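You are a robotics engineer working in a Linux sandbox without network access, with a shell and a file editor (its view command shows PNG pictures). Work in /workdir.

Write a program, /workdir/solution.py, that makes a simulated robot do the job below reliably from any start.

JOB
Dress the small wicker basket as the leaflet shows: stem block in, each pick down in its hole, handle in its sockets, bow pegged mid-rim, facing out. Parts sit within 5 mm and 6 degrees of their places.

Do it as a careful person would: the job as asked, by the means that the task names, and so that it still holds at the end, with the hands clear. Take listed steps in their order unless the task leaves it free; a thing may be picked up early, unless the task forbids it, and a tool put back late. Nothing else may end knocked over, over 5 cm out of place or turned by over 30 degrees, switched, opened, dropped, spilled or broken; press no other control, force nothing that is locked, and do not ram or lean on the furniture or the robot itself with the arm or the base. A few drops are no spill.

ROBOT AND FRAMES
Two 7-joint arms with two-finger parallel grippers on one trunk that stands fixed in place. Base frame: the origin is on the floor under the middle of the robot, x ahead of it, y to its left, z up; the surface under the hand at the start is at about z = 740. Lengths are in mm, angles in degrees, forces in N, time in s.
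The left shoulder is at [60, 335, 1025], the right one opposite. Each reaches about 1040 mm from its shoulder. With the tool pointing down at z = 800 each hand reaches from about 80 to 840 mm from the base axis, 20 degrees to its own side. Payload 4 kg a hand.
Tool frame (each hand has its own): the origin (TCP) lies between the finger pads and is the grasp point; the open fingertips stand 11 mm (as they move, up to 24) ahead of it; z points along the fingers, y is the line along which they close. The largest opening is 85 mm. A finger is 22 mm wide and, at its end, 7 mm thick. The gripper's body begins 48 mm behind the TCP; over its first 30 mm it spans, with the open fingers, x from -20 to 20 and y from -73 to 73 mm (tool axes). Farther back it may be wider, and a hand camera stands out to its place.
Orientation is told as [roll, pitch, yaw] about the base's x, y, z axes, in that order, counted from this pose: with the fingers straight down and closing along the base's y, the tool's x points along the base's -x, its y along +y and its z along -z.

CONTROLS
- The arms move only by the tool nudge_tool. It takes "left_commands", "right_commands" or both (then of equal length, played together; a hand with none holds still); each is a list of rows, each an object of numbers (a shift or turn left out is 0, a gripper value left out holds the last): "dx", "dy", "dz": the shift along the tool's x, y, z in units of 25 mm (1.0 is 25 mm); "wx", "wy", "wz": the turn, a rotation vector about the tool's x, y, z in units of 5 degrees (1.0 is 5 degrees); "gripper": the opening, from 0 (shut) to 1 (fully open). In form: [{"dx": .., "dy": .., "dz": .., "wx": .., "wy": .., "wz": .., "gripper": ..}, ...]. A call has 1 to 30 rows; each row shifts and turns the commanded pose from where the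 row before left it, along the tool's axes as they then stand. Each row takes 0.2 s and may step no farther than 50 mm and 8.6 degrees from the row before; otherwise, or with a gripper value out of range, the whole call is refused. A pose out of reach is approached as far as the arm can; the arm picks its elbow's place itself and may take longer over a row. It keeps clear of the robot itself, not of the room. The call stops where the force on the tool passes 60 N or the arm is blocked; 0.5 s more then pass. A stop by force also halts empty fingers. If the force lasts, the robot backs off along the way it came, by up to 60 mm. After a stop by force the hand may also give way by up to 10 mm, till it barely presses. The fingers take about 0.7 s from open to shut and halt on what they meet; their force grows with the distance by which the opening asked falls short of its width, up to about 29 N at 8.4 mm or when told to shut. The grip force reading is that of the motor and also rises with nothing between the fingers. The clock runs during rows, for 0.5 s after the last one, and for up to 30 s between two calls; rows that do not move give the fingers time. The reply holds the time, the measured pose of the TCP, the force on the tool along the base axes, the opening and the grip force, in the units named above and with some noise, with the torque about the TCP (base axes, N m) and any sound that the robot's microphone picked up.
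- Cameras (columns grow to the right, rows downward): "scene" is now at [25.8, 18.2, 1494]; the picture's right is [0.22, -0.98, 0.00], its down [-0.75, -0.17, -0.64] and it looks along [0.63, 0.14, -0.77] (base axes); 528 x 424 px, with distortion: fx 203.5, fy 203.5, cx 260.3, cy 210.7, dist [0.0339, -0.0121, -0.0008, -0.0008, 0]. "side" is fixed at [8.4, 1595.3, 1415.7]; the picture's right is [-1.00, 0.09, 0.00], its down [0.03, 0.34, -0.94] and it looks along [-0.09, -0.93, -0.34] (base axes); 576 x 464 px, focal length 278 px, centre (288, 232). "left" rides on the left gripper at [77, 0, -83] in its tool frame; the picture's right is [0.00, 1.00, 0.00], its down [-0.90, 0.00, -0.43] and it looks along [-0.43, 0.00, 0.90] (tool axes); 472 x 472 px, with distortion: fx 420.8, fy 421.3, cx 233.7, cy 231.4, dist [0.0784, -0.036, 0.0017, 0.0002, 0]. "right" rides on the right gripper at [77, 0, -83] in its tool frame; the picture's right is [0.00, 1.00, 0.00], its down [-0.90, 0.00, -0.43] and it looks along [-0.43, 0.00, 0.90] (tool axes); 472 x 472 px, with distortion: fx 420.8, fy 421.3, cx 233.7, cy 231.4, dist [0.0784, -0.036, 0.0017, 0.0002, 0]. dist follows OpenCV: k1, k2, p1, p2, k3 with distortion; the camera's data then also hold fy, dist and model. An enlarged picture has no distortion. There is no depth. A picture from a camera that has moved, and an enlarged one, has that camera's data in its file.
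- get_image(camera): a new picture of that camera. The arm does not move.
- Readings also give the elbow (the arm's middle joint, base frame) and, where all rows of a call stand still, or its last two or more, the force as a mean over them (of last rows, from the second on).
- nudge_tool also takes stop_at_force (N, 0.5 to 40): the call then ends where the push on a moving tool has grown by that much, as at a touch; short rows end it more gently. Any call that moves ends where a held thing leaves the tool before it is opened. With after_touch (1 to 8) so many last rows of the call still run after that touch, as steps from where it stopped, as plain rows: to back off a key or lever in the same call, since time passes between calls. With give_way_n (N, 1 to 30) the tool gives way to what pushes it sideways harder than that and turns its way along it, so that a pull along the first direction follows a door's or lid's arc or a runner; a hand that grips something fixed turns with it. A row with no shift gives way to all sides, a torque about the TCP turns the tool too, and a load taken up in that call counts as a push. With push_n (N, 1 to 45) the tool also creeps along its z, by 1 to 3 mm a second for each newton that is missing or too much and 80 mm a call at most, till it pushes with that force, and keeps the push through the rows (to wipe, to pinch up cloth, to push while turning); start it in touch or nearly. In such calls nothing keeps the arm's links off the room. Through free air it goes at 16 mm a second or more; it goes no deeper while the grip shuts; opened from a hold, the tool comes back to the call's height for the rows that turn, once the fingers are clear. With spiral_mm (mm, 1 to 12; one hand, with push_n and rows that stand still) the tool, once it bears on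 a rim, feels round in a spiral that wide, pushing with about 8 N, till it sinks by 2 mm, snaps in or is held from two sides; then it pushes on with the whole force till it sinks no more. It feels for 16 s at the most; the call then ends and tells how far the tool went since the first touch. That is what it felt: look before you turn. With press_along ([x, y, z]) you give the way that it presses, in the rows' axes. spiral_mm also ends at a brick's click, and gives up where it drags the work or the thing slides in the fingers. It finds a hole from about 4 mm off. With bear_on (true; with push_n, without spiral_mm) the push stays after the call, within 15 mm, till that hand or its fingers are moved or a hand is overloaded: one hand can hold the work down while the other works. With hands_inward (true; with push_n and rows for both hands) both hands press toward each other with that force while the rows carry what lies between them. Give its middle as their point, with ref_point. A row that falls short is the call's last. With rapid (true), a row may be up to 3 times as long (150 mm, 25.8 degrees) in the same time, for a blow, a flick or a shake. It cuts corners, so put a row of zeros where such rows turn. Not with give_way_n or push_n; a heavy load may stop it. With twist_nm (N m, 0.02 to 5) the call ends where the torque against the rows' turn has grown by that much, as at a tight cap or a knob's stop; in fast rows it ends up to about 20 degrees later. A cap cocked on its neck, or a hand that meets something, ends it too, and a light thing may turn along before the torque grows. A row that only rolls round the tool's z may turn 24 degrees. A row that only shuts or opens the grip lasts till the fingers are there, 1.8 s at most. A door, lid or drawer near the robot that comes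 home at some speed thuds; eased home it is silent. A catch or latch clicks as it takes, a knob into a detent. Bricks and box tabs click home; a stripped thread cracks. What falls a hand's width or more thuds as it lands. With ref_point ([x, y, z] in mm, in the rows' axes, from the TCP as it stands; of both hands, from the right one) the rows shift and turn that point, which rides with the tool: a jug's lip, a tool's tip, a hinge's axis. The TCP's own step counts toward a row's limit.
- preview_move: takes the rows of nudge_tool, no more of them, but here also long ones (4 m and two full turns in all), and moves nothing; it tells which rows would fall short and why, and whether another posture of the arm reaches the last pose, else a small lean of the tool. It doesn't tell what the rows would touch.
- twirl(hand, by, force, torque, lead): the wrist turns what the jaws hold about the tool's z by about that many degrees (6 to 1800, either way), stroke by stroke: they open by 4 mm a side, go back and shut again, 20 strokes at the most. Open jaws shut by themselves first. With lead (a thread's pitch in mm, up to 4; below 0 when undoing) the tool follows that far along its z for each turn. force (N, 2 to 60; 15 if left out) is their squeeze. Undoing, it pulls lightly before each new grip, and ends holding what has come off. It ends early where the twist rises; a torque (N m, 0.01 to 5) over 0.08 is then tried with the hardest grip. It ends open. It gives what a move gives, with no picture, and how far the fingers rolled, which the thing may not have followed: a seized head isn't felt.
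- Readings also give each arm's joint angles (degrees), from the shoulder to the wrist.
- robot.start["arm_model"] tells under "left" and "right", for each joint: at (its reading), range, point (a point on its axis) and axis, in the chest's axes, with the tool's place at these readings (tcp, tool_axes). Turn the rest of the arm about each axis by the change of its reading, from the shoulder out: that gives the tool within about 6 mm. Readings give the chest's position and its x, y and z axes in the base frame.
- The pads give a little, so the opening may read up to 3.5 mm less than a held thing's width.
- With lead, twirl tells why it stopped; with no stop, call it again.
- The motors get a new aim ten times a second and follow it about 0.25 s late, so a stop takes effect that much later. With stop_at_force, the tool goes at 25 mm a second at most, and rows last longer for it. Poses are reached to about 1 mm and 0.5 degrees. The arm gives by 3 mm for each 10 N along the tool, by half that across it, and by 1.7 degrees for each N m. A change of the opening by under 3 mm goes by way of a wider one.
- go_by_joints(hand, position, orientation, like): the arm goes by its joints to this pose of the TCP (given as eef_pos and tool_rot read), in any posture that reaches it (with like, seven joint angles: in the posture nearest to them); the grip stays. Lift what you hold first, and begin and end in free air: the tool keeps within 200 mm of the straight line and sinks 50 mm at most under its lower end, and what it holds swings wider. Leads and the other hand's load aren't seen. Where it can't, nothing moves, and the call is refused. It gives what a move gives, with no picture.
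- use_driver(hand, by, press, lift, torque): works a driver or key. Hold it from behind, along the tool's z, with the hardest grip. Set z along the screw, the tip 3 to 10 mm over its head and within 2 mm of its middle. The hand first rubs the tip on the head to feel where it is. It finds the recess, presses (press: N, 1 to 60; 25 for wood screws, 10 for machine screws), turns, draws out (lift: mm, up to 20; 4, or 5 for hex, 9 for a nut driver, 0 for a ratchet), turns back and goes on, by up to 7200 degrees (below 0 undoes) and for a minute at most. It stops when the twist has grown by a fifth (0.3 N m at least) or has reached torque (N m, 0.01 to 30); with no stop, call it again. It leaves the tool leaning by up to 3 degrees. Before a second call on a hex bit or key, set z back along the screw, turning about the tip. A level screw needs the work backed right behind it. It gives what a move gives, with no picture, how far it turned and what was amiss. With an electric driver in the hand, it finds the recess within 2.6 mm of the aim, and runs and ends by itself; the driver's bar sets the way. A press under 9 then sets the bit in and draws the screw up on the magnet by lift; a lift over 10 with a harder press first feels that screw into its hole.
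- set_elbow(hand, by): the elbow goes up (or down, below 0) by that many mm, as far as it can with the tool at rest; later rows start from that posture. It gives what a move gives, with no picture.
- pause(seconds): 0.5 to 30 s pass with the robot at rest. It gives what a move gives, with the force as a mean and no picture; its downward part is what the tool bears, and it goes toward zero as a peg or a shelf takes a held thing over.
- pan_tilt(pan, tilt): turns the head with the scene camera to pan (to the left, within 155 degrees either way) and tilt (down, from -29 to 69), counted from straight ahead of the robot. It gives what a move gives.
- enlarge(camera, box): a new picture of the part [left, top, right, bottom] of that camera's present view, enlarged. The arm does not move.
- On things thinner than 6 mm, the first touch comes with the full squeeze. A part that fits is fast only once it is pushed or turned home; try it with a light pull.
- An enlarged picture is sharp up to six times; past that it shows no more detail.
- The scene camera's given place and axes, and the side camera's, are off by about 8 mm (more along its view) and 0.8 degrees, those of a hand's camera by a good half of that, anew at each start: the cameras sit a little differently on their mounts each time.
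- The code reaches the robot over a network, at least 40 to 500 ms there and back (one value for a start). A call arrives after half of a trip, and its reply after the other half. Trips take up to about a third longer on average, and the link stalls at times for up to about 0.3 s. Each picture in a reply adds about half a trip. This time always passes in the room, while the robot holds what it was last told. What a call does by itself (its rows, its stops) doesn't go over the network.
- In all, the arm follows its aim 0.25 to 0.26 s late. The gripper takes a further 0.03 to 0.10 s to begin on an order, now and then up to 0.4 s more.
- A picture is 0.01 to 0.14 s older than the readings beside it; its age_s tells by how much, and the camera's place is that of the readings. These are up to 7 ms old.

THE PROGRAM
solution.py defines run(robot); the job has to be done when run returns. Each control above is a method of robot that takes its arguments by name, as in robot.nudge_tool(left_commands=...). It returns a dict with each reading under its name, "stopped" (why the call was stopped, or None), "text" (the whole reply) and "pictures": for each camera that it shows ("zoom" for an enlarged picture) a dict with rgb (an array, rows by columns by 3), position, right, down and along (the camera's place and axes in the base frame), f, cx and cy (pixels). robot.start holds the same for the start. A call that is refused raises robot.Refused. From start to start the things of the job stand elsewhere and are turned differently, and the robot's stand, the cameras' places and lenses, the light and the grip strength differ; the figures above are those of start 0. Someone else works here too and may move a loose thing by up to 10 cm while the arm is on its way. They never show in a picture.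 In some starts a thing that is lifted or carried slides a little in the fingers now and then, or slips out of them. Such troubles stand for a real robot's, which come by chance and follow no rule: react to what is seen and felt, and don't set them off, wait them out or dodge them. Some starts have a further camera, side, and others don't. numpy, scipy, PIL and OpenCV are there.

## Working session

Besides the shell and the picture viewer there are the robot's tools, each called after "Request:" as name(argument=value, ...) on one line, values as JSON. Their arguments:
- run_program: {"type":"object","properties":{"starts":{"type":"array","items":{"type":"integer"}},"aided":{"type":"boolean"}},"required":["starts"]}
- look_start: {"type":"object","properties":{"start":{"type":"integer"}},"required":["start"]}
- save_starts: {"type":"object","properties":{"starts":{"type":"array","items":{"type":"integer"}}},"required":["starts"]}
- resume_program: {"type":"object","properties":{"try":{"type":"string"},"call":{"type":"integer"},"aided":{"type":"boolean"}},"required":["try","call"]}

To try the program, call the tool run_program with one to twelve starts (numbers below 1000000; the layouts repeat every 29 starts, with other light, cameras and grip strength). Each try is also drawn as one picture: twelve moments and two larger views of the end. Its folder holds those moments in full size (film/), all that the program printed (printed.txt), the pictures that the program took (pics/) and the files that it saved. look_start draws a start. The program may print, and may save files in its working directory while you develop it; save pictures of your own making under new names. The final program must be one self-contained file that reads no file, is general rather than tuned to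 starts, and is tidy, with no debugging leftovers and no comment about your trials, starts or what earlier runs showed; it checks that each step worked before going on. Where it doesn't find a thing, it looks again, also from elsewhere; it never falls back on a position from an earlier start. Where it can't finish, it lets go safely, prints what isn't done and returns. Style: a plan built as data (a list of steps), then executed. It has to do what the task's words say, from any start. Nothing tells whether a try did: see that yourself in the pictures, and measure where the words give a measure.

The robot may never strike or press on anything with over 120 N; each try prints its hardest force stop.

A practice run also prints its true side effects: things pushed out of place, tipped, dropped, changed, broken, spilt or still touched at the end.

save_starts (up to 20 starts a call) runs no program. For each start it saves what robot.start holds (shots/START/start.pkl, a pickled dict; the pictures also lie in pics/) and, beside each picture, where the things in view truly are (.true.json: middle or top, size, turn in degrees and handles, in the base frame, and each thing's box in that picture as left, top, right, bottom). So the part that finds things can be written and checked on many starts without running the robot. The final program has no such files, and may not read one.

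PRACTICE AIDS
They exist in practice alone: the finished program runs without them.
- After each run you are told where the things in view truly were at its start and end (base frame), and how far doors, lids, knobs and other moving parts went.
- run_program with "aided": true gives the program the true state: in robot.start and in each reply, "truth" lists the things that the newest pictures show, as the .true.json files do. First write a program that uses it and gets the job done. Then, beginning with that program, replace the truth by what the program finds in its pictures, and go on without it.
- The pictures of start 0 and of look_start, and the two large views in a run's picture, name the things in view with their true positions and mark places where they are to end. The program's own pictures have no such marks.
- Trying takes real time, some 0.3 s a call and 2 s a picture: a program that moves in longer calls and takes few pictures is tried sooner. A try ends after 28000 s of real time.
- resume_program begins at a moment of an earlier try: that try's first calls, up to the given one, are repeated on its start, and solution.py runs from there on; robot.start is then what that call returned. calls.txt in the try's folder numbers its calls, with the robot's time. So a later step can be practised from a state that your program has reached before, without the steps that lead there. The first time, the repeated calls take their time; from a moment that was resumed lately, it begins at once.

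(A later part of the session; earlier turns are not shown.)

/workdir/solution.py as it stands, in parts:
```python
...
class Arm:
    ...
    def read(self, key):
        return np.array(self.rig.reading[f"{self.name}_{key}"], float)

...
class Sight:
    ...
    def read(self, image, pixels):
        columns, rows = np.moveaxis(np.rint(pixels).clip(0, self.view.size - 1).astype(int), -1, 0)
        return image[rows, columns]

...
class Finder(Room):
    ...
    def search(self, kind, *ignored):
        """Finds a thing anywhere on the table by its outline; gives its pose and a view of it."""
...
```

```bash
cd /workdir; cat src/d_vision.py src/d_vision2.py
```

```text
# ---------------------------------------------------------------- finding things

WORK_AREA = ((220, 880), (-520, 720))
HEAD_TONES = {"berry": (1.25, -0.44), "cotton": (0.3, 0.02), "star": (1.35, 0.29),
              "eucalyptus": (0.0, 0.2), "willow": (0.92, 0.53), None: (0.82, 0.08)}
OUTLINES = {"basket": oval(61.5, RIM_TOP - 6), "block": rectangle(BLOCK), "rack": rectangle(RACK),
            "holder": rectangle(HOLDER), "stand": rectangle(STAND)}


def box_marks(size):
    """Marks of a wooden box: (heights at which wood is looked for, points, weight)."""
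    heights = (3, size[2])
    return [(heights, filled(size), 1), (heights, rectangle(size, 10)[0], -1)]


def ring(radius, angles):
    return np.array([level(angle) * radius for angle in angles])


MARKS = {
    "block": box_marks(BLOCK),
    "rack": box_marks(RACK),
    "holder": box_marks(HOLDER),
    "basket": [((104,), oval(RIM_RADIUS, 0)[0], 0.7), ((104, 30), oval(RIM_RADIUS - 22, 0)[0], 0.3),
               ((104, 5), oval(RIM_RADIUS + 18, 0)[0], -1)],
    "stand": [((STAND[2],), filled(STAND), 0.5), ((3, STAND[2]), rectangle(STAND, 10)[0], -0.5),
              ((135,), ring(4, range(0, 360, 60)), 0.5), ((135,), ring(20, range(-80, 81, 20)), -0.5)],
}


def best_places(layers, cells, yaws, count, allowed):
    """The best (x, y, yaw) for layers of (map over the cells, points, weight)."""
    pitch = cells[1, 0, 0] - cells[0, 0, 0]
    scores = np.zeros((len(yaws),) + cells.shape[:2], np.float32)
    for score, yaw in zip(scores, yaws):
        for image, points, weight in layers:
            offsets = np.rint((points @ spin(UP * yaw).T)[:, :2] / pitch).astype(int)
            half = np.abs(offsets).max(0)
            kernel = np.zeros(2 * half + 1, np.float32)
            np.add.at(kernel, tuple((offsets + half).T), weight / len(points))
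            score += cv2.filter2D(image.astype(np.float32), -1, kernel, borderType=cv2.BORDER_REPLICATE)
    best, places = np.where(allowed, scores.max(0), -9), []
    for _ in range(count):
        index = np.unravel_index(best.argmax(), best.shape)
        places.append((*cells[index], yaws[scores[:, index[0], index[1]].argmax()]))
        best[norm(cells - cells[index]) < 90] = -9
    return places


def candidates(views, kind, count, area=WORK_AREA, taken=()):
    """Rough poses of a thing on the table, away from the places that are taken, the best first."""
    cells = grid(np.arange(*area[0], 4.0), np.arange(*area[1], 4.0))
    yaws = np.arange(-36, 37, 6.0) if kind == "stand" else np.arange(-90, 90, 3.0)
    allowed = np.all([norm(cells - place[:2]) > 55 for place in taken], 0)

    def wood_at(z):
        points = at_height(cells, TABLE + z)
        seen = np.array([view.shows(points) for view in views])
        return ((seen * [view.wood(points) for view in views]).sum(0) + 0.005) / (seen.sum(0) + 0.01)

    layers = [(np.min([wood_at(z) for z in heights], 0), points, weight)
              for heights, points, weight in MARKS[kind]]
    return [standing(x, y, TABLE, yaw) for x, y, yaw in best_places(layers, cells, yaws, count, allowed)]


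def fit_level(pose, misfit, scale):
    """The upright pose near the given one with the least misfit, and what misfit remains."""
    def posed(values):
        return standing(values[0], values[1], pose[2, 3], values[2])

    start = np.array([pose[0, 3], pose[1, 3], yaw_of(pose)])
    fit = least_squares(lambda values: np.r_[misfit(posed(values)).ravel(), (values - start) * 0.01],
                        start, loss="cauchy", f_scale=scale)
    return posed(fit.x), misfit(posed(fit.x))


def fit_outline(view, pose, outline):
    """Fits an outline to the edge of the wood; gives the pose and the share of it that fits."""
    points, normals = outline
    for reach in (14, 5, 3):
        offsets = np.arange(-reach - 3, reach + 3.1, 0.5)
        lines = placed(pose, points[:, None] + normals[:, None] * offsets[:, None])
        colours = view.colours(lines)
        warmth = (colours[..., 0] - colours[..., 2] * np.exp(view.cast + 0.15)).clip(0)
        warmth /= np.percentile(warmth, 85) + 1
        fall = -ndimage.gaussian_filter1d(warmth, 2, axis=1, order=1)[:, 6:-6]
        peak = fall.argmax(1)
        near = np.abs(np.arange(fall.shape[1]) - peak[:, None]) <= 3
        weights = near * fall.clip(1e-6) ** 2
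        edges = points + normals * ((weights @ offsets[6:-6]) / weights.sum(1))[:, None]
        found = (fall.max(1) > 0.04) & view.shows(lines[:, 0]) & view.shows(lines[:, -1])
        if found.sum() < 10:
            return pose, 0.0
        edges = placed(pose, edges[found])
        pose, misfit = fit_level(pose, lambda trial: np.sum(
            (placed(inverse(trial), edges) - points[found]) * normals[found], 1), reach / 4)
    return pose, float(np.sum(np.abs(misfit) < 1.5) / len(points))


def dark_spot(view, point, radius):
    """The middle of the round dark spot on wood that lies near this point, or None."""
    span = np.arange(-radius - 4, radius + 4.1, 0.25)
    offsets = at_height(grid(span, span), 0)
    distance = norm(offsets)
    if not view.shows(point + offsets[[0, 0, -1, -1], [0, -1, 0, -1]]).all():
        return None
    for _ in range(4):
        red = view.colours(point + offsets)[..., 0] + 1
        around = red[(distance > radius + 2) & (distance < radius + 3.2)]
        light, floor = np.median(around), np.percentile(red[distance < radius + 1], 8)
        dark = np.clip(((light - red) / max(light - floor, 1) - 0.35) / 0.3, 0, 1) * (distance < radius + 2)
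        if floor > 0.7 * light or dark.sum() < 10:
            return None
        point = point + np.tensordot(dark, offsets, 2) / dark.sum()
    size = np.sqrt(dark.sum() / np.pi) * 0.25
    clean = np.percentile(around, 8) > (light + floor) / 2
    return point if clean and 0.7 < size / radius < 1.35 else None


def block_holes(view, pose, reach, swing, among=range(12)):
    """The block's holes that are seen near a rough pose of it, by their numbers."""
    span = np.arange(-130 - reach, 130 + reach, 1.0)
    cells = grid(span + pose[0, 3], span + pose[1, 3])
    light = np.log(view.colours(at_height(cells, pose[2, 3] + BLOCK[2]))[..., 0] + 10)
    around = np.min([np.roll(light, np.rint(shift[:2]).astype(int), (0, 1))
                     for shift in ring(7, range(0, 360, 45))], 0)
    spots = cv2.GaussianBlur(np.clip(around - light, 0, 0.6), (0, 0), 1.5)
    yaws = yaw_of(pose) + np.arange(-swing, swing + 0.1, 1.0)
    allowed = norm(cells - pose[:2, 3]) <= reach
    x, y, yaw = best_places([(spots, BLOCK_HOLES[list(among)], 1)], cells, yaws, 1, allowed)[0]
    pose = standing(x, y, pose[2, 3], yaw)
    holes = {index: dark_spot(view, placed(pose, BLOCK_HOLES[index]), 3.3) for index in among}
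    return {index: hole for index, hole in holes.items() if hole is not None}


def fit_block(pose, holes, slack=2):
    """The block's pose from its holes, and how many of them agree with it."""
    if len(holes) < 2:
        return pose, 0
    model, seen = BLOCK_HOLES[list(holes)], np.array(list(holes.values()))
    pose = shifted(pose, at_height(np.median(seen - placed(pose, model), 0), 0))
    pose, misfit = fit_level(pose, lambda trial: (placed(trial, model) - seen)[:, :2], 1.5)
    return pose, int(np.sum(norm(misfit) < slack))


def fit_held_block(view, pose):
    """The pose of the block in the fingers, which may have tipped about its pinch; None if unseen."""
    found = []
    for tip in (0, -4, 4, -8, 8, -12, 12):
        tipped = pose @ turned(UP * BLOCK[2], [tip, 0, 0])
        holes = block_holes(view.within(tipped), np.eye(4), 15, 2)
        found.append((fit_block(np.eye(4), holes, 1.5)[1], tipped, holes))
        if found[-1][0] >= max(6, len(holes)):
            break
    count, tipped, holes = max(found, key=lambda option: option[0])
    if count < 4:
        return None
    pixels, leeway = view.project(placed(tipped, list(holes.values()))), np.array([1, 10, 5, 8, 1, 1])

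    def posed(values):
        return tipped @ pose_of(values[:3]) @ turned(UP * BLOCK[2], values[3:])

    fit = least_squares(lambda values: np.r_[
        (view.project(placed(posed(values), BLOCK_HOLES[list(holes)])) - pixels).ravel(), values / leeway],
        np.zeros(6), loss="soft_l1")
    return posed(fit.x)


def head_shares(view, pose):
    """For each kind of pick, how much it looks as if one stood at this pose."""
    patch = at_height(grid(np.arange(-4, 4.1), np.arange(-9, 9.1)).reshape(-1, 2), 0)
    tones = np.array(list(HEAD_TONES.values()))
    shares = {}
    for kind, length in LENGTHS.items():
        seen = view.tones(placed(pose, patch + UP * (length - 18)))[:, None, :2]
        shares[kind] = np.mean(norm((seen - tones) * [1, 2]).argmin(1) == list(HEAD_TONES).index(kind))
    return shares


def find_rod(view, tip, axis, radius, length, reach):
    """A brown rod before the table, near its expected tip and axis: two points of it, or None."""
    sight = unit(view.place - tip)
    side = unit(np.cross(axis, sight))
    ups, across = np.arange(-reach - 10, length, 0.5), np.arange(-reach - 14, reach + 14, 0.25)
    colours = view.colours(tip + ups[:, None, None] * axis + across[:, None] * side)
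    warmth = (colours[..., 0] - colours[..., 2] * np.exp(view.cast + 0.1)) / np.median(colours[..., 2])
    brown = np.clip(warmth / 0.25, 0, 1)
    core = ndimage.uniform_filter1d(brown, int(6 * radius) | 1, axis=1)
    flank = int(4 * (2 * radius + 3))
    ridge = core - np.maximum(np.roll(core, flank, 1), np.roll(core, -flank, 1))

    def along_line(image, offsets):
        columns = np.rint((offsets - across[0]) * 4).astype(int).clip(0, len(across) - 1)
        return image[np.arange(len(ups)), columns]

    ends = grid(np.arange(-reach, reach + 0.1), np.arange(-reach, reach + 0.1)).reshape(-1, 2)
    ends = ends[np.abs(ends[:, 0] - ends[:, 1]) <= 0.3 * length]
    lines = ends[:, :1] + (ends[:, 1:] - ends[:, :1]) * ups / length
    line = lines[along_line(ridge, lines)[:, ups > 0].mean(1).argmax()]
    evidence = np.cumsum((along_line(ridge, line) - 0.3)[::-1])[::-1]
    if evidence.max() < 0.25 * length:
        return None
    rows = (along_line(ridge, line) > 0.4) & (ups > ups[evidence.argmax()] + 4)
    if rows.sum() < 16:
        return None
    for _ in range(2):
        weights = brown[rows] * (np.abs(across - line[rows, None]) < radius + 3.5) + 1e-9
        middles = weights @ across / weights.sum(1)
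        good = np.abs(middles - line[rows]) <= max(0.4, np.percentile(np.abs(middles - line[rows]), 80))
        slope, offset = np.polyfit(ups[rows][good], middles[good], 1)
        line = offset + slope * ups
    strength = along_line(ndimage.uniform_filter1d(warmth, int(4 * radius) | 1, axis=1), line)
    first = np.flatnonzero(rows)[:16]
    evidence = np.cumsum((strength - 0.4 * np.median(strength[first]))[::-1])[::-1]
    end = ups[np.where(np.abs(ups - ups[first[0]] + 4) < 8, evidence, -np.inf).argmax()]
    end += 0.5 * radius * abs(sight @ axis) / np.sqrt(1 - (sight @ axis) ** 2)
    return [tip + axis * up + side * (offset + slope * up) for up in (end, length)]


def fit_hold(hold, pinch, sightings):
    """Refits a held thing's pose in the hand to sightings of its rods.

    A sighting is (tool pose, camera place, the rod's tip in the thing's frame, the two points seen).
    Gives the pose and the worst misfit.
    """
    def posed(values):
        return hold @ pose_of(values[:3]) @ turned(pinch, values[3:6])

    def misfits(values):
        errors = []
        for tool, camera, tip, (low, high) in sightings:
            side = unit(np.cross(high - low, camera - low))
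            up = unit(np.cross(camera - low, side))
            foot, top = placed(tool @ posed(values), [tip, tip + UP * norm(high - low)])
            errors += [(foot - low) @ side - values[6], ((foot - low) @ up - values[7]) / 2,
                       ((top - high) @ side - values[6]) * min(1, norm(high - low) / 80)]
        return np.array(errors)

    leeway = np.array([4, 4, 4, 8, 8, 8, 0.8, 1.5])
    fit = least_squares(lambda values: np.r_[misfits(values) / 0.3, values / leeway], np.zeros(8))
    return posed(fit.x), float(np.abs(misfits(fit.x)).max())


def fit_mount(block, sightings, leeway):
    """Fits a camera's mount and the block's pose to sightings (picture, holes' numbers, pixels)."""
    def posed(values):
        return standing(*(block[:3, 3] + values[6:9]), yaw_of(block) + values[9])

    def misfits(values):
        return np.concatenate([View(picture, values[:6]).project(placed(posed(values), BLOCK_HOLES[numbers]))
                               - pixels for picture, numbers, pixels in sightings]).ravel()

    fit = least_squares(lambda values: np.r_[misfits(values), 0.3 * values / leeway], np.zeros(10),
                        x_scale=leeway, loss="soft_l1", f_scale=0.7)
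    return fit.x[:6], posed(fit.x), float(np.std(misfits(fit.x)))


# ---------------------------------------------------------------- finding what has fallen

# Warmth and greenness, the latter counted from the picture's median.
SURFACE_TONES = {"willow": (0.92, 0.46), "eucalyptus": (0.1, 0.15), "star": (1.35, 0.22), "berry": (1.25, -0.5),
                 "cotton": (0.36, -0.02), "paint": (0.0, 0.0), "wood": (0.85, 0.02), "wicker": (1.25, -0.03)}


class Sight:
    """What a hand camera's view shows of a lost thing, between the things that are known."""

    def __init__(self, view, kind, known):
        self.view = view
        self.tones = view.tones_of(cv2.GaussianBlur(view.rgb.astype(np.float32), (0, 0), 0.8))
        self.tones[..., 1] -= np.median(self.tones[..., 1])
        if kind in LENGTHS:
            off = {name: norm((self.tones[..., :2] - tone) * [1, 3]) for name, tone in SURFACE_TONES.items()}
            own = off.pop(kind)
            self.colour = np.clip(0.5 + (np.min(list(off.values()), 0) - own) / 0.12, 0, 1)
            light = self.tones[..., 2] - np.median(self.tones[..., 2])
            if kind == "cotton":
                self.colour *= np.clip((light + 0.65) / 0.3, 0, 1)
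            self.head = cv2.GaussianBlur(self.colour * (self.tuft(light) if kind == "cotton" else 1), (0, 0), 3)

        self.depth = np.full(view.rgb.shape[:2], 9e3, np.float32)
        solids = np.vstack([thing.balls() for thing in known])
        self.cover(solids, 1.5, 1)
        for thing in known:
            if thing.kind == kind:
                self.cover(thing.balls()[-len(HEADS[kind]):], 7, 0)
        rows, columns = view.size[::-1]
        self.depth[int(0.65 * rows):, np.abs(np.arange(columns) / columns - 0.5) > 0.23] = 0

    def tuft(self, light):
        """1 where something small is lighter than what is round it, as cotton is and paper is not."""
        light = cv2.dilate(light, np.ones((5, 5), np.uint8))
        around = cv2.morphologyEx(light, cv2.MORPH_OPEN, np.ones((55, 55), np.uint8))
        paper = cv2.blur(self.colour * (light > -0.1), (95, 95))
        return np.clip((light - around - 0.1) / 0.2, 0, 1) * np.clip((0.32 - paper) / 0.1, 0, 1)

    def cover(self, solids, grow, share):
        """Notes how far the view reaches where these balls are seen: by this share of their depth."""
        depths = (solids[:, :3] - self.view.place) @ self.view.axes[:, 2]
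        radii = (solids[:, 3] + grow) * self.view.focal[0] / depths
        pixels = np.rint(self.view.project(solids[:, :3])).clip(-999, 1999).astype(int)
        for index in np.argsort(-depths)[:np.sum(depths > 50)]:
            cv2.circle(self.depth, pixels[index].tolist(), int(radii[index]), depths[index] * share, -1)

    def read(self, image, pixels):
        columns, rows = np.moveaxis(np.rint(pixels).clip(0, self.view.size - 1).astype(int), -1, 0)
        return image[rows, columns]

    def locate(self, points):
        """The points' pixels, their depths, and whether nothing known hides them."""
        pixels, depths = self.view.project(points), (points - self.view.place) @ self.view.axes[:, 2]
        inside = np.all((pixels > 2) & (pixels < self.view.size - 3), -1)
        return pixels, depths, inside & (depths > 50) & (depths < self.read(self.depth, pixels))

    def heads(self, points):
        """The evidence, above or below 0, that a pick's head is at each point."""
        pixels, _, seen = self.locate(points)
        return seen * (self.read(self.head, pixels) - 0.45)

    def rods(self, points, radius):
        """The evidence that a brown rod runs through each of a line's points."""
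        pixels, depths, seen = self.locate(points)
        aside = np.gradient(pixels, axis=-2)[..., ::-1] * [1, -1]
        aside *= ((radius + 3.5) * self.view.focal[0] / depths.clip(50) / (norm(aside) + 1e-6))[..., None]
        middle, left, right = (self.read(self.tones, pixels + aside * sign) for sign in (0, 1, -1))
        ridge = np.sqrt(np.sum((middle - left) * (middle - right) * [1, 4, 0.8], -1).clip(0))
        return seen * (np.tanh(ridge / 0.4) * np.clip((middle[..., 0] - 0.3) / 0.25, 0, 1) - 0.35)


def star_face():
    """Points all over the star's face."""
    arms = [level(angle)[[2, 1, 0]] * radius for angle in range(0, 360, 72) for radius in (7, 13)]
    return np.array(arms) + UP * (LENGTHS["star"] - 19)


# The points of a thing at which its head shows, and those along its rod, with the rod's radius.
HEAD_DEPTHS = {"willow": (8, 84), "eucalyptus": (8, 58), "berry": (8, 34), "cotton": (7, 27)}
HEAD_MARKS = {"star": star_face(), **{kind: UP * (LENGTHS[kind] - np.linspace(*depths, 8))[:, None]
                                      for kind, depths in HEAD_DEPTHS.items()}}
ROD_MARKS = {"handle": (handle_line(), 7),
             **{kind: (UP * np.arange(2, marks[:, 2].min() - 12, 7)[:, None], STEM / 2)
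                for kind, marks in HEAD_MARKS.items()}}


def at_poses(poses, points):
    return points @ poses[:, :3, :3].transpose(0, 2, 1) + poses[:, None, :3, 3]


def evidence(sights, kind, poses):
    """For each of many poses, how well the views show a thing there; 0 is no evidence."""
    line, radius = ROD_MARKS[kind]
    scores = [sight.rods(at_poses(poses, line), radius).mean(1) for sight in sights]
    if kind in HEAD_MARKS:
        scores += [sight.heads(at_poses(poses, HEAD_MARKS[kind])).mean(1) for sight in sights]
    return np.sum(scores, 0) / len(sights)


def is_at(sights, kind, pose):
    """Whether the views show a thing at this very pose."""
    if kind not in HEAD_MARKS:
        return evidence(sights, kind, pose[None])[0] > 0.15
    shares = []
    for sight in sights:
        pixels, _, seen = sight.locate(placed(pose, HEAD_MARKS[kind]))
        if seen.mean() > 0.5:
            shares.append(sight.read(sight.colour, pixels)[seen].mean())
    note("is_at", np.array(shares) * 10)
    return len(shares) > 1 and np.mean(shares) > 0.7


def likeness(sights, kind, poses, obstacles):
    """The evidence for poses, less what tells against a thing's lying so: it would sink in or float."""
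    shape = SHAPES[kind]
    points = at_poses(poses, shape[:, :3])
    distances, nearest = KDTree(obstacles[:, :3]).query(points, distance_upper_bound=70)
    gaps = np.minimum(distances - np.r_[obstacles[:, 3], 0][nearest], points[..., 2] - TABLE) - shape[:, 3]
    sunk = (-gaps - 0.5 * shape[:, 3]).clip(0).mean(1)
    lower = shape[:, 2] < 0.42 * shape[:, 2].max()
    afloat = (gaps[:, lower].min(1) - 2).clip(0, 50) + (gaps[:, ~lower].min(1) - 2).clip(0, 50)
    return evidence(sights, kind, poses) - 0.08 * sunk - 0.008 * afloat


def polish(sights, kind, pose, obstacles):
    """The pose nearby that the views bear out best, and its likeness."""
    random, middle = np.random.default_rng(0), SHAPES[kind][:, :3].mean(0)
    mean, spread = np.zeros(6), np.diag([4, 4, 6, 3, 3, 30 if kind == "star" else 3]) ** 2.0

    def posed(values):
        turns = spin(values[:, 3:])
        changes = np.tile(np.eye(4), (len(values), 1, 1))
        changes[:, :3, :3], changes[:, :3, 3] = turns, values[:, :3] + middle - turns @ middle
        return pose @ changes

    for _ in range(10):
        values = random.multivariate_normal(mean, spread, 300)
        best = values[np.argsort(-likeness(sights, kind, posed(values), obstacles))[:30]]
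        mean, spread = best.mean(0), 0.7 * np.cov(best.T) + 0.3 * spread
    return likeness(sights, kind, posed(mean[None]), obstacles)[0], posed(mean[None])[0]


def head_places(sights, middle, count):
    """The places round a point where the views agree best on a pick's head."""
    cells = np.stack(np.meshgrid(*(np.arange(-300, 301, 6) + middle[:2, None]), TABLE + np.arange(8, 225, 6)), -1)
    votes = ndimage.uniform_filter(np.sum([sight.heads(cells) for sight in sights], 0), 3)
    for _ in range(count):
        place = cells[np.unravel_index(votes.argmax(), votes.shape)]
        if votes.max() > 0.35:
            yield place
        votes[norm(cells - place) < 28] = 0


@cache
def all_directions(count=5000):
    """Axes whose z points evenly to all sides; x is as near to straight up as it can be."""
    rises = np.degrees(np.arcsin(np.linspace(-1, 1, count)))
    return Rotation.from_euler("ZY", np.c_[np.arange(count) * 137.508, rises - 90], degrees=True).as_matrix()


def find_pick(sights, kind, middle, obstacles):
    """The likeness and the pose of a pick that may lie anyhow round a point."""
    found = [(0.0, None)]
    for place in head_places(sights, middle, 6):
        poses = np.tile(np.eye(4), (len(all_directions()), 1, 1))
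        poses[:, :3, :3] = all_directions()
        poses[:, :3, 3] = place - all_directions() @ HEAD_MARKS[kind].mean(0)
        poses = poses[poses[:, 2, 3] > TABLE - 8]
        scores = likeness(sights, kind, poses, obstacles)
        for _ in range(2):
            pose = poses[scores.argmax()]
            found.append(polish(sights, kind, pose, obstacles))
            scores[poses[:, :3, 2] @ pose[:3, 2] > 0.97] = -1
    return max(found, key=lambda option: option[0])
```

```bash
cd /workdir; cat dev/log.py dev/none.py dev/e19.py; cat tmp/dv.py tmp/sub.py tmp/lg.sh; cat tmp/f5.py
```

```text
import pickle, traceback, time, os
LOG=[]; TAG=['']; RIG=[None]; CALLS=[0]
OUT=open('out.txt','w'); JOINTS=open('joints.txt','w')
def note(*w):
    t=RIG[0].reading.get('time_s',0) if RIG[0] else 0
    print('%4.0f'%t,*[('%.2f'%x if isinstance(x,float) else str(x).replace('\n','')) for x in w],file=OUT,flush=True)
_pic=Rig.picture
def _logged(self,camera,box=None):
    p=_pic(self,camera,box)
    LOG.append(dict(cam=camera,box=box,pic=p,pose={a.name:a.pose for a in self.arms},truth=self.reading.get('truth'),tag=TAG[0],t=self.reading.get('time_s'),
       mount={a.name:(a.mount.copy(),a.scene_mount.copy()) for a in self.arms},hold={a.name:(a.held.kind,a.hold.copy()) for a in self.arms if a.held},
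       things=[(t.kind,t.pose.copy(),t.lost) for t in JOB[0].things] if JOB[0] else []))
    return p
Rig.picture=_logged
_call=Rig.call
JOB=[None]; VERBOSE=False
def _called(self,control,**k):
    RIG[0]=self; CALLS[0]+=1
    r=_call(self,control,**k)
    st=r.get('stopped')
    print(CALLS[0],'%.0f'%self.reading.get('time_s',0),control,*[np.round(self.reading[s+'_'+q]).astype(int).tolist() for s in ('left','right') for q in ('eef_pos','joint angles')],file=JOINTS,flush=True)
    if st and 'as much as was asked' not in st and 'left the tool' not in st: note('STOP',control,st)
    for key in r:
        if 'sound' in key or 'heard' in key: note('SOUND',key,r[key])
    return r
Rig.call=_called
def save(): pickle.dump(LOG,open('log.pkl','wb'))
def truth(rig,name): return [t for t in rig.reading.get('truth') or [] if name in t['name']]
np.set_printoptions(precision=1,suppress=True,linewidth=170)

def _flat(o,memo):
    if id(o) in memo: return ('ref',id(o))
    if isinstance(o,(Job,Rig,Arm,Thing,View,Move,Pinch)):
        memo[id(o)]=1
        return ('obj',type(o).__name__,id(o),{k:_flat(v,memo) for k,v in vars(o).items() if k!='robot'})
    if isinstance(o,list): return ('list',[_flat(v,memo) for v in o])
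    if isinstance(o,dict) and any(isinstance(v,(Thing,View)) for v in o.values()): return ('dict',{k:_flat(v,memo) for k,v in o.items()})
    if isinstance(o,dict): return ('val',{k:(dict(v) if isinstance(v,dict) else v) for k,v in o.items() if k!='pictures'})
    return ('val',o)
def _unflat(f,memo):
    if f[0]=='ref': return memo[f[1]]
    if f[0]=='obj':
        o=object.__new__(globals()[f[1]]); memo[f[2]]=o
        for k,v in f[3].items(): o.__dict__[k]=_unflat(v,memo)
        return o
    if f[0]=='list': return [_unflat(v,memo) for v in f[1]]
    if f[0]=='dict': return {k:_unflat(v,memo) for k,v in f[1].items()}
    return f[1]
def snapshot(job,index):
    pickle.dump((_flat(job,{}),CALLS[0]),open(f'state{index}.pkl','wb'))
def restore(robot,run,index):
    f,CALLS[0]=pickle.load(open(f'/workdir/runs/{run}/state{index}.pkl','rb'))
    job=_unflat(f,{}); job.rig.robot=robot; job.rig.reading.update(robot.start)
    return job

_carry=carry_out; STEP=[0]
def carry_out(job,name,*a,**k):
    JOB[0]=job; TAG[0]=name; note('==',STEP[0],name,'call',CALLS[0],'pic',len(LOG)); snapshot(job,STEP[0]); STEP[0]+=1
    return _carry(job,name,*a,**k)
_run=run
def run(robot):
    try: _run(robot)
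    except Exception: note('CRASH',traceback.format_exc()[-900:])
    if JOB[0]:
        j=JOB[0]
        try:
            j.rig.scene_view(placed(j.basket.pose,[(x,y,z) for x in (-90,60) for y in (-170,170) for z in (0,280)]))
            T=j.rig.reading.get('truth') or []
            note('END',[(t['name'].split()[-2][:4],t['tilt']) for t in T if t['tilt']>1])
        except Exception: pass
    save()

_ff=Finder.find_fallen; FALLS=[0]
def _find(self,thing,*places):
    a=len(LOG); last=thing.pose; FALLS[0]+=1
    known=[(t.kind,t.pose) for t in self.standing_things()]
    try: _ff(self,thing,*places)
    finally:
        name={'bow':'gingham'}.get(thing.kind,thing.kind)
        mids=[placed(p,SHAPES[k][:,:3].min(0)/2+SHAPES[k][:,:3].max(0)/2) for k,p in known if k==thing.kind]
        T=[t for e in LOG[a:] for t in e['truth'] or [] if name in t['name'] and all(norm(k-t['centre'])>9 for k in mids)][-1:]
        est=placed(thing.pose,UP*LENGTHS.get(thing.kind,0)/2)
        note('FALLEN',thing.kind,'from',last[:3,3],[(t['centre'],t['tilt'],t['yaw']) for t in T],'est',not thing.lost and (est,round(tilt_of(thing.pose))),'pics',a)
        pickle.dump(dict(kind=thing.kind,last=last,truth=T,first=a,end=len(LOG),things=[(t.kind,t.pose) for t in self.standing_things(thing)]),open(f'fall{FALLS[0]:02}.pkl','wb'))
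Finder.find_fallen=_find

# drops every pick once, on purpose, at a random point of its carry
import random
RNG=random.Random(); DROPPED=[]
TIME_LIMIT=3300; SEARCH_PLACES=SEARCH_PLACES[1:2]
PLAN[:]=PLAN[:-3]
_co=carry_out
def carry_out(job,name,action,arguments=(),attempts=5): return _co(job,name,action,arguments,attempts)
_insert=Hands.insert
def _ins(self,move,aim):
    if move.thing not in DROPPED:
        DROPPED.append(move.thing)
        arm=move.arm; tool=move.goal@inverse(arm.hold)
        a=list(poses_along([arm.aim]+route(arm,shifted(tool,UP*HOVER),self.obstacles())))
        b=[shifted(tool,UP*h+np.r_[RNG.gauss(0,2),RNG.gauss(0,2),0]) for h in range(HOVER,42,-7)]
        k=RNG.randrange(len(a)) if RNG.random()<0.55 else len(a)+RNG.randrange(len(b))
        poses=a+b; note('DROP',k,len(a),len(poses))
        arm.move(*(poses[:k+1][::-2][::-1]),step=30)
        thing,arm.held=arm.held,None; thing.pose,thing.lost=arm.pose@arm.hold,True
        arm.grip(move.pinch.width+8); arm.wait(4)
        raise Trouble('dropped on purpose')
    return _insert(self,move,aim)
Hands.insert=_ins
_ff2=Finder.find_fallen; FAILS={}
def _find2(self,thing,*places):
    if FAILS.get(id(thing),0)>=1 or FAILS.get(('n',id(thing)),0)>=4: raise Trouble('given up')
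    FAILS[('n',id(thing))]=FAILS.get(('n',id(thing)),0)+1
    try: _ff2(self,thing,*places)
    except Trouble:
        FAILS[id(thing)]=1; raise
Finder.find_fallen=_find2
_cm=Hands.choose_move
def _choose(self,thing,*a):
    try: return _cm(self,thing,*a)
    except Trouble:
        FAILS[id(thing)]=1; raise
Hands.choose_move=_choose
import sys,glob,pickle,time,os
sys.path.insert(0,'/workdir/tmp')
from mont import mont
for _f in sorted(glob.glob('/workdir/src/*.py')): exec(open(_f).read())
np.set_printoptions(precision=2,suppress=True,linewidth=170)
def load(run): return pickle.load(open(glob.glob(f'/workdir/runs/{run}')[0]+'/log.pkl','rb'))
def u8(a,lo=0,hi=255):
    a=(np.clip((np.asarray(a,float)-lo)/(hi-lo),0,1)*255).astype(np.uint8)
    return np.ascontiguousarray(a if a.ndim==3 else np.dstack([a]*3))
def tr(e,name): return [t for t in e['truth'] if name in t['name']]
S11=[1,6,8,9,17,20,24,31,33,45,52,55]
_src=open('/workdir/dev/log.py').read()
exec(_src[_src.index("def _flat"):_src.index("def snapshot")])
def state(run,i):
    return _unflat(pickle.load(open(glob.glob(f'/workdir/runs/{run}')[0]+f'/state{i}.pkl','rb'))[0],{})
def sub(p,*pairs):
    p='/workdir/'+p; s=open(p).read()
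    for a,b in pairs:
        assert a in s,(p,a)
        s=s.replace(a,b)
    open(p,'w').write(s)
def cut(p,a,b,new):
    p='/workdir/'+p; s=open(p).read(); i=s.index(a); j=s.index(b,i) if b else len(s)
    open(p,'w').write(s[:i]+new+s[j:])
#!/bin/bash
# lg.sh RUN: only the unusual lines
for d in /workdir/runs/$1_*; do echo "## $d $(tail -1 $d/printed.txt | cut -c1-150)"; grep -E "TROUBLE|SLIP|FALLEN|CRASH|STOP|SOUND|END|by joints|loosened|hold \[|Traceback|Error" $d/out.txt | cut -c1-${2:-190} | uniq -f1 | head -${3:-30}; done
exec(open('/workdir/tmp/f3.py').read().split("if __name__=='__main__':\n  ims")[0])
exec(open('/workdir/tmp/dry.py').read().split("exec(open('/workdir/tmp/dv.py').read())")[1].split("class Back")[0])
def case(F):
    p=f"/workdir/tmp/cache_{F['run']}_{F['first']}.pkl"
    if not os.path.exists(p):
        known=[Thing(k,q,q) for k,q in F['things']]; obs=np.vstack([t.balls() for t in known])
        S=[Sight(v,F['kind'],known) for v in views_of(F,0)+views_of(F,1)]
        pickle.dump(find_pick(S,F['kind'],placed(F['last'],UP*60),obs),open(p,'wb'))
    return pickle.load(open(p,'rb'))
for run in sys.argv[1:]:
    for F,number in zip(falls(run),(1,5,10,11,8)):
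        sc,pose=case(F)
        if pose is None: continue
        j=Job(Fake(0)); 
        for a in j.arms: setpose(a,a.rest)
        for k,q in F['things']: j.add(k,q)
        j.block,j.basket=[[t for t in j.things if t.kind==k][0] for k in ('block','basket')]
        th=j.add(F['kind'],np.eye(4)); th.pose=pose
        seat=pose_of(BLOCK_HOLES[number]-UP*HOLE_DEPTH); t=time.time(); out=[]
        try:
            for _ in range(3):
                m=j.choose_move(th,j.block,[seat]); s,e=th.pose@m.pinch.tool,m.goal@m.pinch.tool
                out.append((m.arm.name,'seat' if m.base else 'table',m.pinch.point[2],'start tilt',round(180-tilt_of(s)),'end',round(180-tilt_of(e)),round(heading(e[:3,2])),'cam up',round(e[2,0],1),'drop',m.drop))
                NOTES.clear(); j.take(m)
                if m.base: j.travel(m.arm,shifted(m.goal@m.pinch.tool,UP*HOVER)); break
                j.lay_down(m); th.lost=False
        except Trouble as e: out.append(str(e))
        print(run,F['kind'],'%.2f'%sc,round(tilt_of(pose)),round(heading(pose[:3,2])),'x up %.2f'%pose[2,0],'%.0fs'%(time.time()-t),out,[n for n in NOTES if '!!' in n or 'loos' in n],flush=True)
```

```bash
cd /workdir; cat > fin.py <<'EOF'
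import ast,glob,re,sys
src=''.join(open(f).read() for f in sorted(glob.glob('/workdir/src/*.py')))
lines=src.split('\n'); drop=set()
tree=ast.parse(src)
for node in ast.walk(tree):
    if isinstance(node,ast.Expr) and isinstance(node.value,ast.Call) and getattr(node.value.func,'id','')=='note':
        drop|=set(range(node.lineno-1,node.end_lineno))
    if isinstance(node,ast.FunctionDef) and node.name=='note':
        drop|=set(range(node.lineno-1,node.end_lineno+2))
out='\n'.join(l for i,l in enumerate(lines) if i not in drop)
ast.parse(out); assert not re.search(r'\bnote\(',out)
open(sys.argv[1] if len(sys.argv)>1 else '/workdir/solution.py','w').write(out)
print(len(out.split('\n')),'lines; longest',max(map(len,out.split('\n'))))
EOF
python fin.py; head -30 solution.py; python -m pyflakes solution.py 2>&1 | head; nproc; free -g
```

```text
2069 lines; longest 131
"""Dress the small wicker basket: stem block, twelve picks, handle and bow.

Lengths are in mm and angles in degrees. A pose is a 4 x 4 matrix in the base frame.
"""
import copy
import itertools
from contextlib import suppress
from dataclasses import dataclass
from functools import cache, cached_property

import cv2
import numpy as np
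from scipy import ndimage
from scipy.optimize import least_squares
from scipy.spatial import KDTree
from scipy.spatial.distance import cdist
from scipy.spatial.transform import Rotation


class Trouble(Exception):
    """A step did not work."""


class OutOfReach(Trouble):
    """A hand cannot get to a pose."""


# ---------------------------------------------------------------- geometry

UP = np.array([0.0, 0.0, 1.0])
python3.13: No module named pyflakes
2
               total        used        free      shared  buff/cache   available
Mem:               3           0           3           0           0           3
Swap:              0           0           0
```

Request:
run_program(starts=[60,72])

```text
start 60: the program ran to its end; ended at 882 s after 534 calls; force stops 0; side effects: none; picture: runs/034_start60/film.png
truly, at the start (base frame, mm): small wicker basket middle [601.0, 44.0, 795.0], turned -83.0 degrees; drilled stem block middle [457.0, 49.0, 762.0], turned -97.0 degrees; red berry pick middle [495.0, -241.0, 827.0], turned -90.0 degrees; cotton boll pick middle [420.0, 283.0, 825.0], turned -90.0 degrees; yellow star pick middle [421.0, -164.0, 833.0], turned -90.0 degrees; yellow star pick middle [496.0, 360.0, 833.0], turned -90.0 degrees; cotton boll pick middle [420.0, -241.0, 825.0], turned -90.0 degrees; red berry pick middle [421.0, 359.0, 827.0], turned -90.0 degrees; eucalyptus pick middle [494.0, 283.0, 835.0], turned -90.0 degrees; willow leaf pick middle [569.0, -164.0, 853.0], turned -90.0 degrees; willow leaf pick middle [569.0, 360.0, 853.0], turned -90.0 degrees; willow leaf pick middle [569.0, -240.0, 853.0], turned -90.0 degrees; willow leaf pick middle [569.0, 285.0, 853.0], turned -90.0 degrees; eucalyptus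 pick middle [494.0, -165.0, 835.0], turned -90.0 degrees; twisted basket handle middle [555.0, 458.0, 849.0], turned 0.0 degrees; pegged gingham bow middle [539.0, -338.0, 826.0], turned -90.0 degrees
truly, at the end (base frame, mm): small wicker basket middle [601.0, 43.0, 795.0], turned -85.0 degrees; drilled stem block middle [601.0, 44.0, 768.0], turned -85.0 degrees; red berry pick middle [591.0, -54.0, 834.0], turned -98.0 degrees; cotton boll pick middle [578.0, 116.0, 832.0], turned -86.0 degrees; yellow star pick middle [583.0, 31.0, 840.0], turned -86.0 degrees; yellow star pick middle [580.0, 76.0, 840.0], turned -94.0 degrees; cotton boll pick middle [588.0, -9.0, 831.0], turned -86.0 degrees; red berry pick middle [575.0, 156.0, 834.0], turned -84.0 degrees; eucalyptus pick middle [608.0, 140.0, 842.0], turned -97.0 degrees; willow leaf pick middle [618.0, 56.0, 860.0], turned -82.0 degrees; willow leaf pick middle [624.0, -29.0, 860.0], turned -85.0 degrees; willow leaf pick middle [619.0, 15.0, 860.0], turned -86.0 degrees; willow leaf pick middle [614.0, 96.0, 860.0], turned -86.0 degrees; eucalyptus pick middle [627.0, -71.0, 842.0], turned -86.0 degrees; twisted basket handle middle [601.0, 44.0, 911.0], turned -85.0 degrees; pegged gingham bow middle [541.0, 36.0, 824.0], turned -85.0 degrees
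eucalyptus pick in hole 6: the eucalyptus missed its hole
eucalyptus pick in hole 6: the eucalyptus missed its hole
eucalyptus pick in hole 6: the eucalyptus missed its hole
star pick in hole 10: the star missed its hole
The basket is dressed.

start 72: the program ran to its end; ended at 1049 s after 573 calls; force stops 0; side effects: none; picture: runs/034_start72/film.png
truly, at the start (base frame, mm): small wicker basket middle [569.0, 90.0, 795.0], turned -94.0 degrees; drilled stem block middle [402.0, 130.0, 762.0], turned -81.0 degrees; red berry pick middle [445.0, -191.0, 827.0], turned -90.0 degrees; cotton boll pick middle [370.0, 333.0, 825.0], turned -90.0 degrees; yellow star pick middle [371.0, -114.0, 833.0], turned -90.0 degrees; yellow star pick middle [446.0, 410.0, 833.0], turned -90.0 degrees; cotton boll pick middle [370.0, -191.0, 825.0], turned -90.0 degrees; red berry pick middle [371.0, 409.0, 827.0], turned -90.0 degrees; eucalyptus pick middle [444.0, 333.0, 835.0], turned -90.0 degrees; willow leaf pick middle [519.0, -114.0, 853.0], turned -90.0 degrees; willow leaf pick middle [519.0, 410.0, 853.0], turned -90.0 degrees; willow leaf pick middle [519.0, -190.0, 853.0], turned -90.0 degrees; willow leaf pick middle [519.0, 335.0, 853.0], turned -90.0 degrees; eucalyptus pick middle [444.0, -115.0, 835.0], turned -90.0 degrees; twisted basket handle middle [505.0, 508.0, 849.0], turned 0.0 degrees; pegged gingham bow middle [489.0, -288.0, 826.0], turned -90.0 degrees
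truly, at the end (base frame, mm): small wicker basket middle [566.0, 90.0, 795.0], turned -93.0 degrees; drilled stem block middle [565.0, 91.0, 768.0], turned -93.0 degrees; red berry pick middle [543.0, -2.0, 834.0], turned -98.0 degrees; cotton boll pick middle [551.0, 166.0, 832.0], turned -93.0 degrees; yellow star pick middle [548.0, 81.0, 840.0], turned -93.0 degrees; yellow star pick middle [549.0, 125.0, 840.0], turned -90.0 degrees; cotton boll pick middle [545.0, 40.0, 832.0], turned -93.0 degrees; red berry pick middle [553.0, 205.0, 834.0], turned -92.0 degrees; eucalyptus pick middle [587.0, 182.0, 842.0], turned -94.0 degrees; willow leaf pick middle [584.0, 103.0, 860.0], turned -92.0 degrees; willow leaf pick middle [581.0, 19.0, 860.0], turned -100.0 degrees; willow leaf pick middle [584.0, 60.0, 860.0], turned -94.0 degrees; willow leaf pick middle [584.0, 141.0, 860.0], turned -94.0 degrees; eucalyptus pick middle [576.0, -27.0, 842.0], turned -98.0 degrees; twisted basket handle middle [566.0, 90.0, 911.0], turned -93.0 degrees; pegged gingham bow middle [506.0, 91.0, 824.0], turned -93.0 degrees
willow pick in hole 3: the willow missed its hole
willow pick in hole 3: the willow missed its hole
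eucalyptus pick in hole 6: the eucalyptus missed its hole
eucalyptus pick in hole 6: the eucalyptus missed its hole
berry pick in hole 12: the berry missed its hole
The basket is dressed.
```

```bash
cd /workdir; cp solution.py safe034.py; ls runs/034_start60; cat runs/034_start60/printed.txt; for r in 028 029 030 031 032; do for d in runs/${r}_*; do echo "$d: $(grep -c SLIP $d/out.txt) slips; $(grep -c 'missed' $d/out.txt) misses"; done; done
```

```text
calls.txt
film
film.png
pics
printed.txt
solution.py
eucalyptus pick in hole 6: the eucalyptus missed its hole
eucalyptus pick in hole 6: the eucalyptus missed its hole
eucalyptus pick in hole 6: the eucalyptus missed its hole
star pick in hole 10: the star missed its hole
The basket is dressed.
runs/028_start19: 0 slips; 0 misses
runs/028_start23: 0 slips; 1 misses
runs/028_start35: 1 slips; 1 misses
runs/028_start37: 0 slips; 2 misses
runs/028_start46: 0 slips; 4 misses
runs/028_start49: 0 slips; 0 misses
runs/028_start51: 0 slips; 2 misses
runs/028_start53: 0 slips; 0 misses
runs/029_start0: 0 slips; 0 misses
runs/030_start0: 0 slips; 0 misses
runs/031_start0: 0 slips; 0 misses
runs/032_start19: 2 slips; 3 misses
runs/032_start22: 0 slips; 1 misses
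runs/032_start35: 0 slips; 2 misses
runs/032_start49: 0 slips; 1 misses
```

View /workdir/runs/034_start60/film.png

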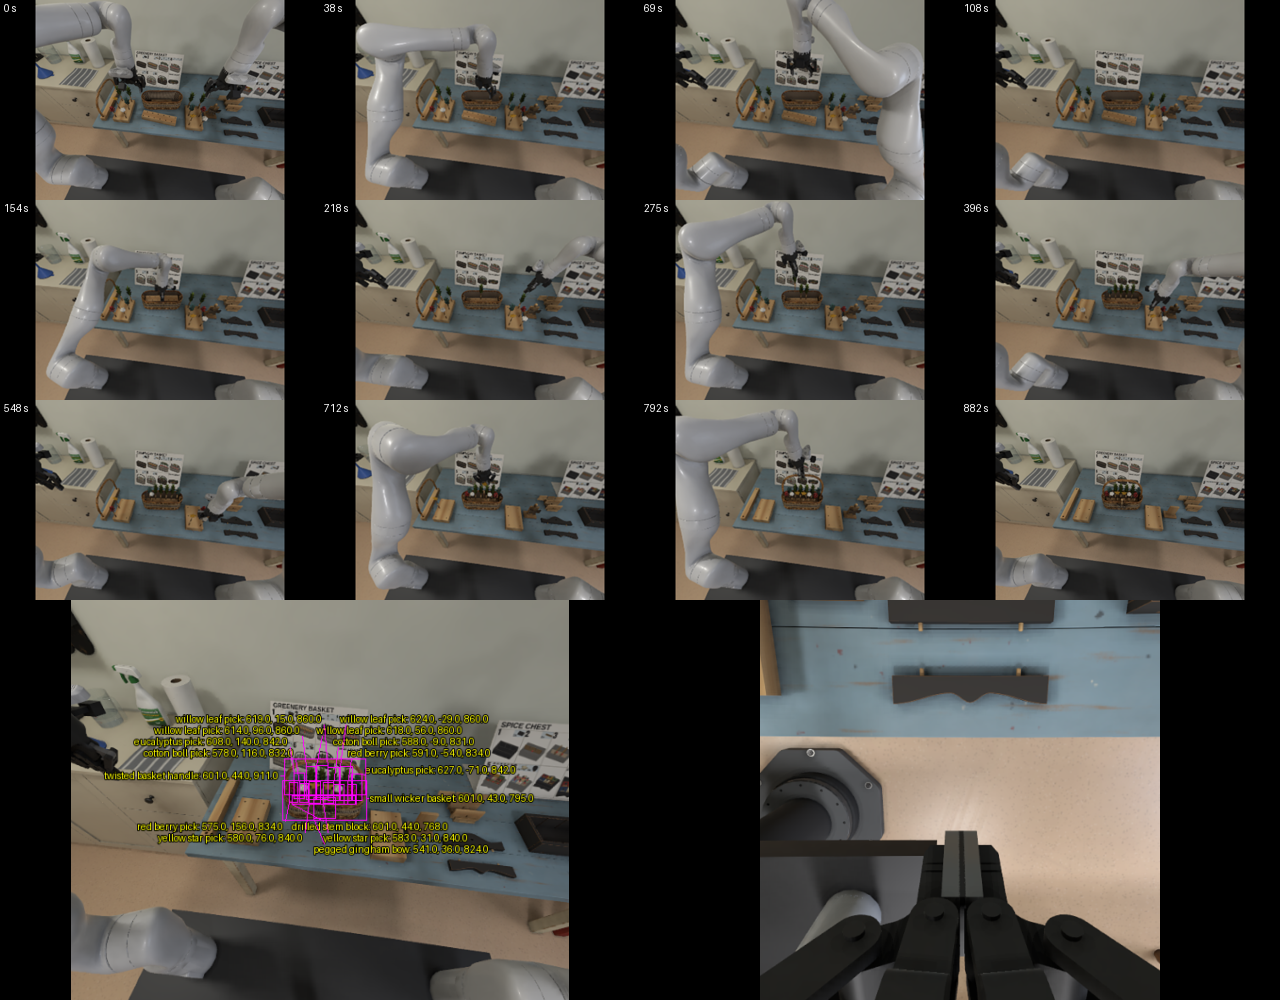

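```bash
cd /workdir; ls runs | tr '\n' ' '; echo; for d in runs/*; do [ -f $d/out.txt ] && grep -H -B4 -A3 "SLIP" $d/out.txt | cut -c1-210; done | grep -v 033_ | head -120
```

```text
003_start0 004_start0 005_start0 006_start0 007_start0 008_start0 009_start0 009_start3 010_start0 011_start1 011_start17 011_start20 011_start24 011_start31 011_start33 011_start45 011_start52 011_start55 011_start6 011_start8 011_start9 012_start0 013_start0 014_start0 015_start0 016_start0 017_start0 018_start0 019_start0 020_start0 020_start1 020_start6 020_start9 021_start0 021_start1 021_start20 021_start24 021_start6 021_start8 022_start9 023_start9 024_start9 025_start9 026_start0 026_start9 027_start0 028_start19 028_start23 028_start35 028_start37 028_start46 028_start49 028_start51 028_start53 029_start0 030_start0 031_start0 032_start19 032_start22 032_start35 032_start49 033_start30 033_start58 034_start60 034_start72 
runs/021_start0/out.txt- 522 plant 6 berry left az -60.00 tilt 10.00 drop 0
runs/021_start0/out.txt- 527 hole 6 2 [-1.1 -0.4  0. ]
runs/021_start0/out.txt- 537 gripped berry 27.70 28.8 [-0.6  0.4  1.2]
runs/021_start0/out.txt- 551 STOP nudge_tool stopped in row 1 (left hand): the held thing left the tool; the commanded pose is now the measured one
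runs/021_start0/out.txt: 551 SLIP the berry left the fingers
runs/021_start0/out.txt- 551 [475.3 184.9 922.6] [462.  176.9 770. ]
runs/021_start0/out.txt- 555 [('red berry pick', [495.0, -141.0, 827.0], 1), ('red berry pick', [500.0, 210.0, 750.0], 85)]
runs/021_start0/out.txt- 555 == 16 plant[11] call 372 pic 74
runs/021_start20/out.txt- 449 plant 7 cotton left az 0.00 tilt 10.00 drop 0
runs/021_start20/out.txt- 458 hole 7 6 [-0.1  0.2  0. ]
runs/021_start20/out.txt- 469 gripped cotton 22.40 8.7 [0.4 0.6 0.1]
runs/021_start20/out.txt- 470 STOP nudge_tool stopped in row 5 (left hand): the held thing left the tool; the commanded pose is now the measured one
runs/021_start20/out.txt: 470 SLIP the cotton left the fingers
runs/021_start20/out.txt- 470 [417.1 384.7 928.2] [420.3 384.5 781. ]
runs/021_start20/out.txt- 474 [('cotton boll pick', [420.0, 384.0, 825.0], 1), ('cotton boll pick', [420.0, -141.0, 825.0], 0)]
runs/021_start20/out.txt- 474 == 14 plant[10] call 336 pic 73
--
runs/021_start20/out.txt- 582 plant 11 berry left az 0.00 tilt 10.00 drop 15
runs/021_start20/out.txt- 588 hole 11 4 [-0.6  0.7  0. ]
runs/021_start20/out.txt- 596 gripped berry 30.00 23.0 [0.7 1.9 1.2]
runs/021_start20/out.txt- 603 STOP nudge_tool stopped in row 1 (left hand): the held thing left the tool; the commanded pose is now the measured one
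runs/021_start20/out.txt: 603 SLIP the berry left the fingers
runs/021_start20/out.txt- 603 [468.8 235.4 922.5] [464.7 251.8 770. ]
runs/021_start20/out.txt- 607 [('red berry pick', [469.0, 213.0, 750.0], 85), ('red berry pick', [623.0, 288.0, 834.0], 2)]
runs/021_start20/out.txt- 607 == 17 plant[9] call 433 pic 91
runs/021_start8/out.txt- 196 plant 3 willow right az 70.00 tilt 50.00 drop 0
runs/021_start8/out.txt- 205 hole 3 10 [-0.6  0.3  0. ]
runs/021_start8/out.txt- 214 gripped willow 38.60 20.9 [-0.9  0.8  0. ]
runs/021_start8/out.txt- 227 STOP nudge_tool stopped in row 8 (right hand): the held thing left the tool; the commanded pose is now the measured one
runs/021_start8/out.txt: 227 SLIP the willow left the fingers
runs/021_start8/out.txt- 227 [615.5   0.2 932. ] [567.8  81.9 769.8]
runs/021_start8/out.txt- 232 [('willow leaf pick', [584.0, -2.0, 753.0], 84), ('willow leaf pick', [719.0, 410.0, 853.0], 1), ('willow leaf pick', [719.0, -190.0, 853.0], 1), ('willow leaf pick', [754.0, 125.0,
runs/021_start8/out.txt- 232 == 9 plant[1] call 158 pic 41
runs/028_start35/out.txt- 632 sightings 0
runs/028_start35/out.txt- 640 sightings 0
runs/028_start35/out.txt- 648 sightings 0
runs/028_start35/out.txt- 648 TROUBLE the held cotton cannot be measured
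runs/028_start35/out.txt: 649 SLIP stopped in row 1 (left hand): the held thing left the tool; the commanded pose is now the measured one 0.30 [524.1 163.5 922.2] [527.6 174.6 773.7]
runs/028_start35/out.txt- 649 TROUBLE the cotton left the fingers
runs/028_start35/out.txt- 652 SOUND heard thud, thud, thud, thud
runs/028_start35/out.txt- 654 basket [661.3 131.2 740. ] 1.85 0.08
runs/032_start19/out.txt- 472 gripped False 14.80 [0.7 0.5 0.5]
runs/032_start19/out.txt- 482 in [ 1.  -0.2 34.1]
runs/032_start19/out.txt- 484 TROUBLE the cotton missed its hole
runs/032_start19/out.txt- 498 SOUND heard thud, thud
runs/032_start19/out.txt: 498 SLIP stopped in row 8 (left hand): the held thing left the tool; the commanded pose is now the measured one 0.10 [420.3 191.7 917.7] [419.2 197.3 770.2]
runs/032_start19/out.txt- 498 TROUBLE the cotton left the fingers
runs/032_start19/out.txt- 501 SOUND heard thud
runs/032_start19/out.txt- 504 basket [552.2 152.  740. ] -2.26 0.94
--
runs/032_start19/out.txt-1597 hole 9 3 [-0.  -0.2  0. ]
runs/032_start19/out.txt-1597 take star left az 0.00 tilt 10.00 at 151.00 drop 3 base block
runs/032_start19/out.txt-1609 gripped False 37.80 [-0.5  0.6  2.4]
runs/032_start19/out.txt-1614 SOUND heard thud
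runs/032_start19/out.txt:1614 SLIP stopped in row 12 (left hand): the held thing left the tool; the commanded pose is now the measured one 0.10 [ 528.6  140.9 1034.4] [530.5 140.4 868. ]
runs/032_start19/out.txt-1614 TROUBLE the star left the fingers
runs/032_start19/out.txt-1619 basket [552.2 151.9 740. ] -2.29 0.95
runs/032_start19/out.txt-1642 is_at [0.]
```

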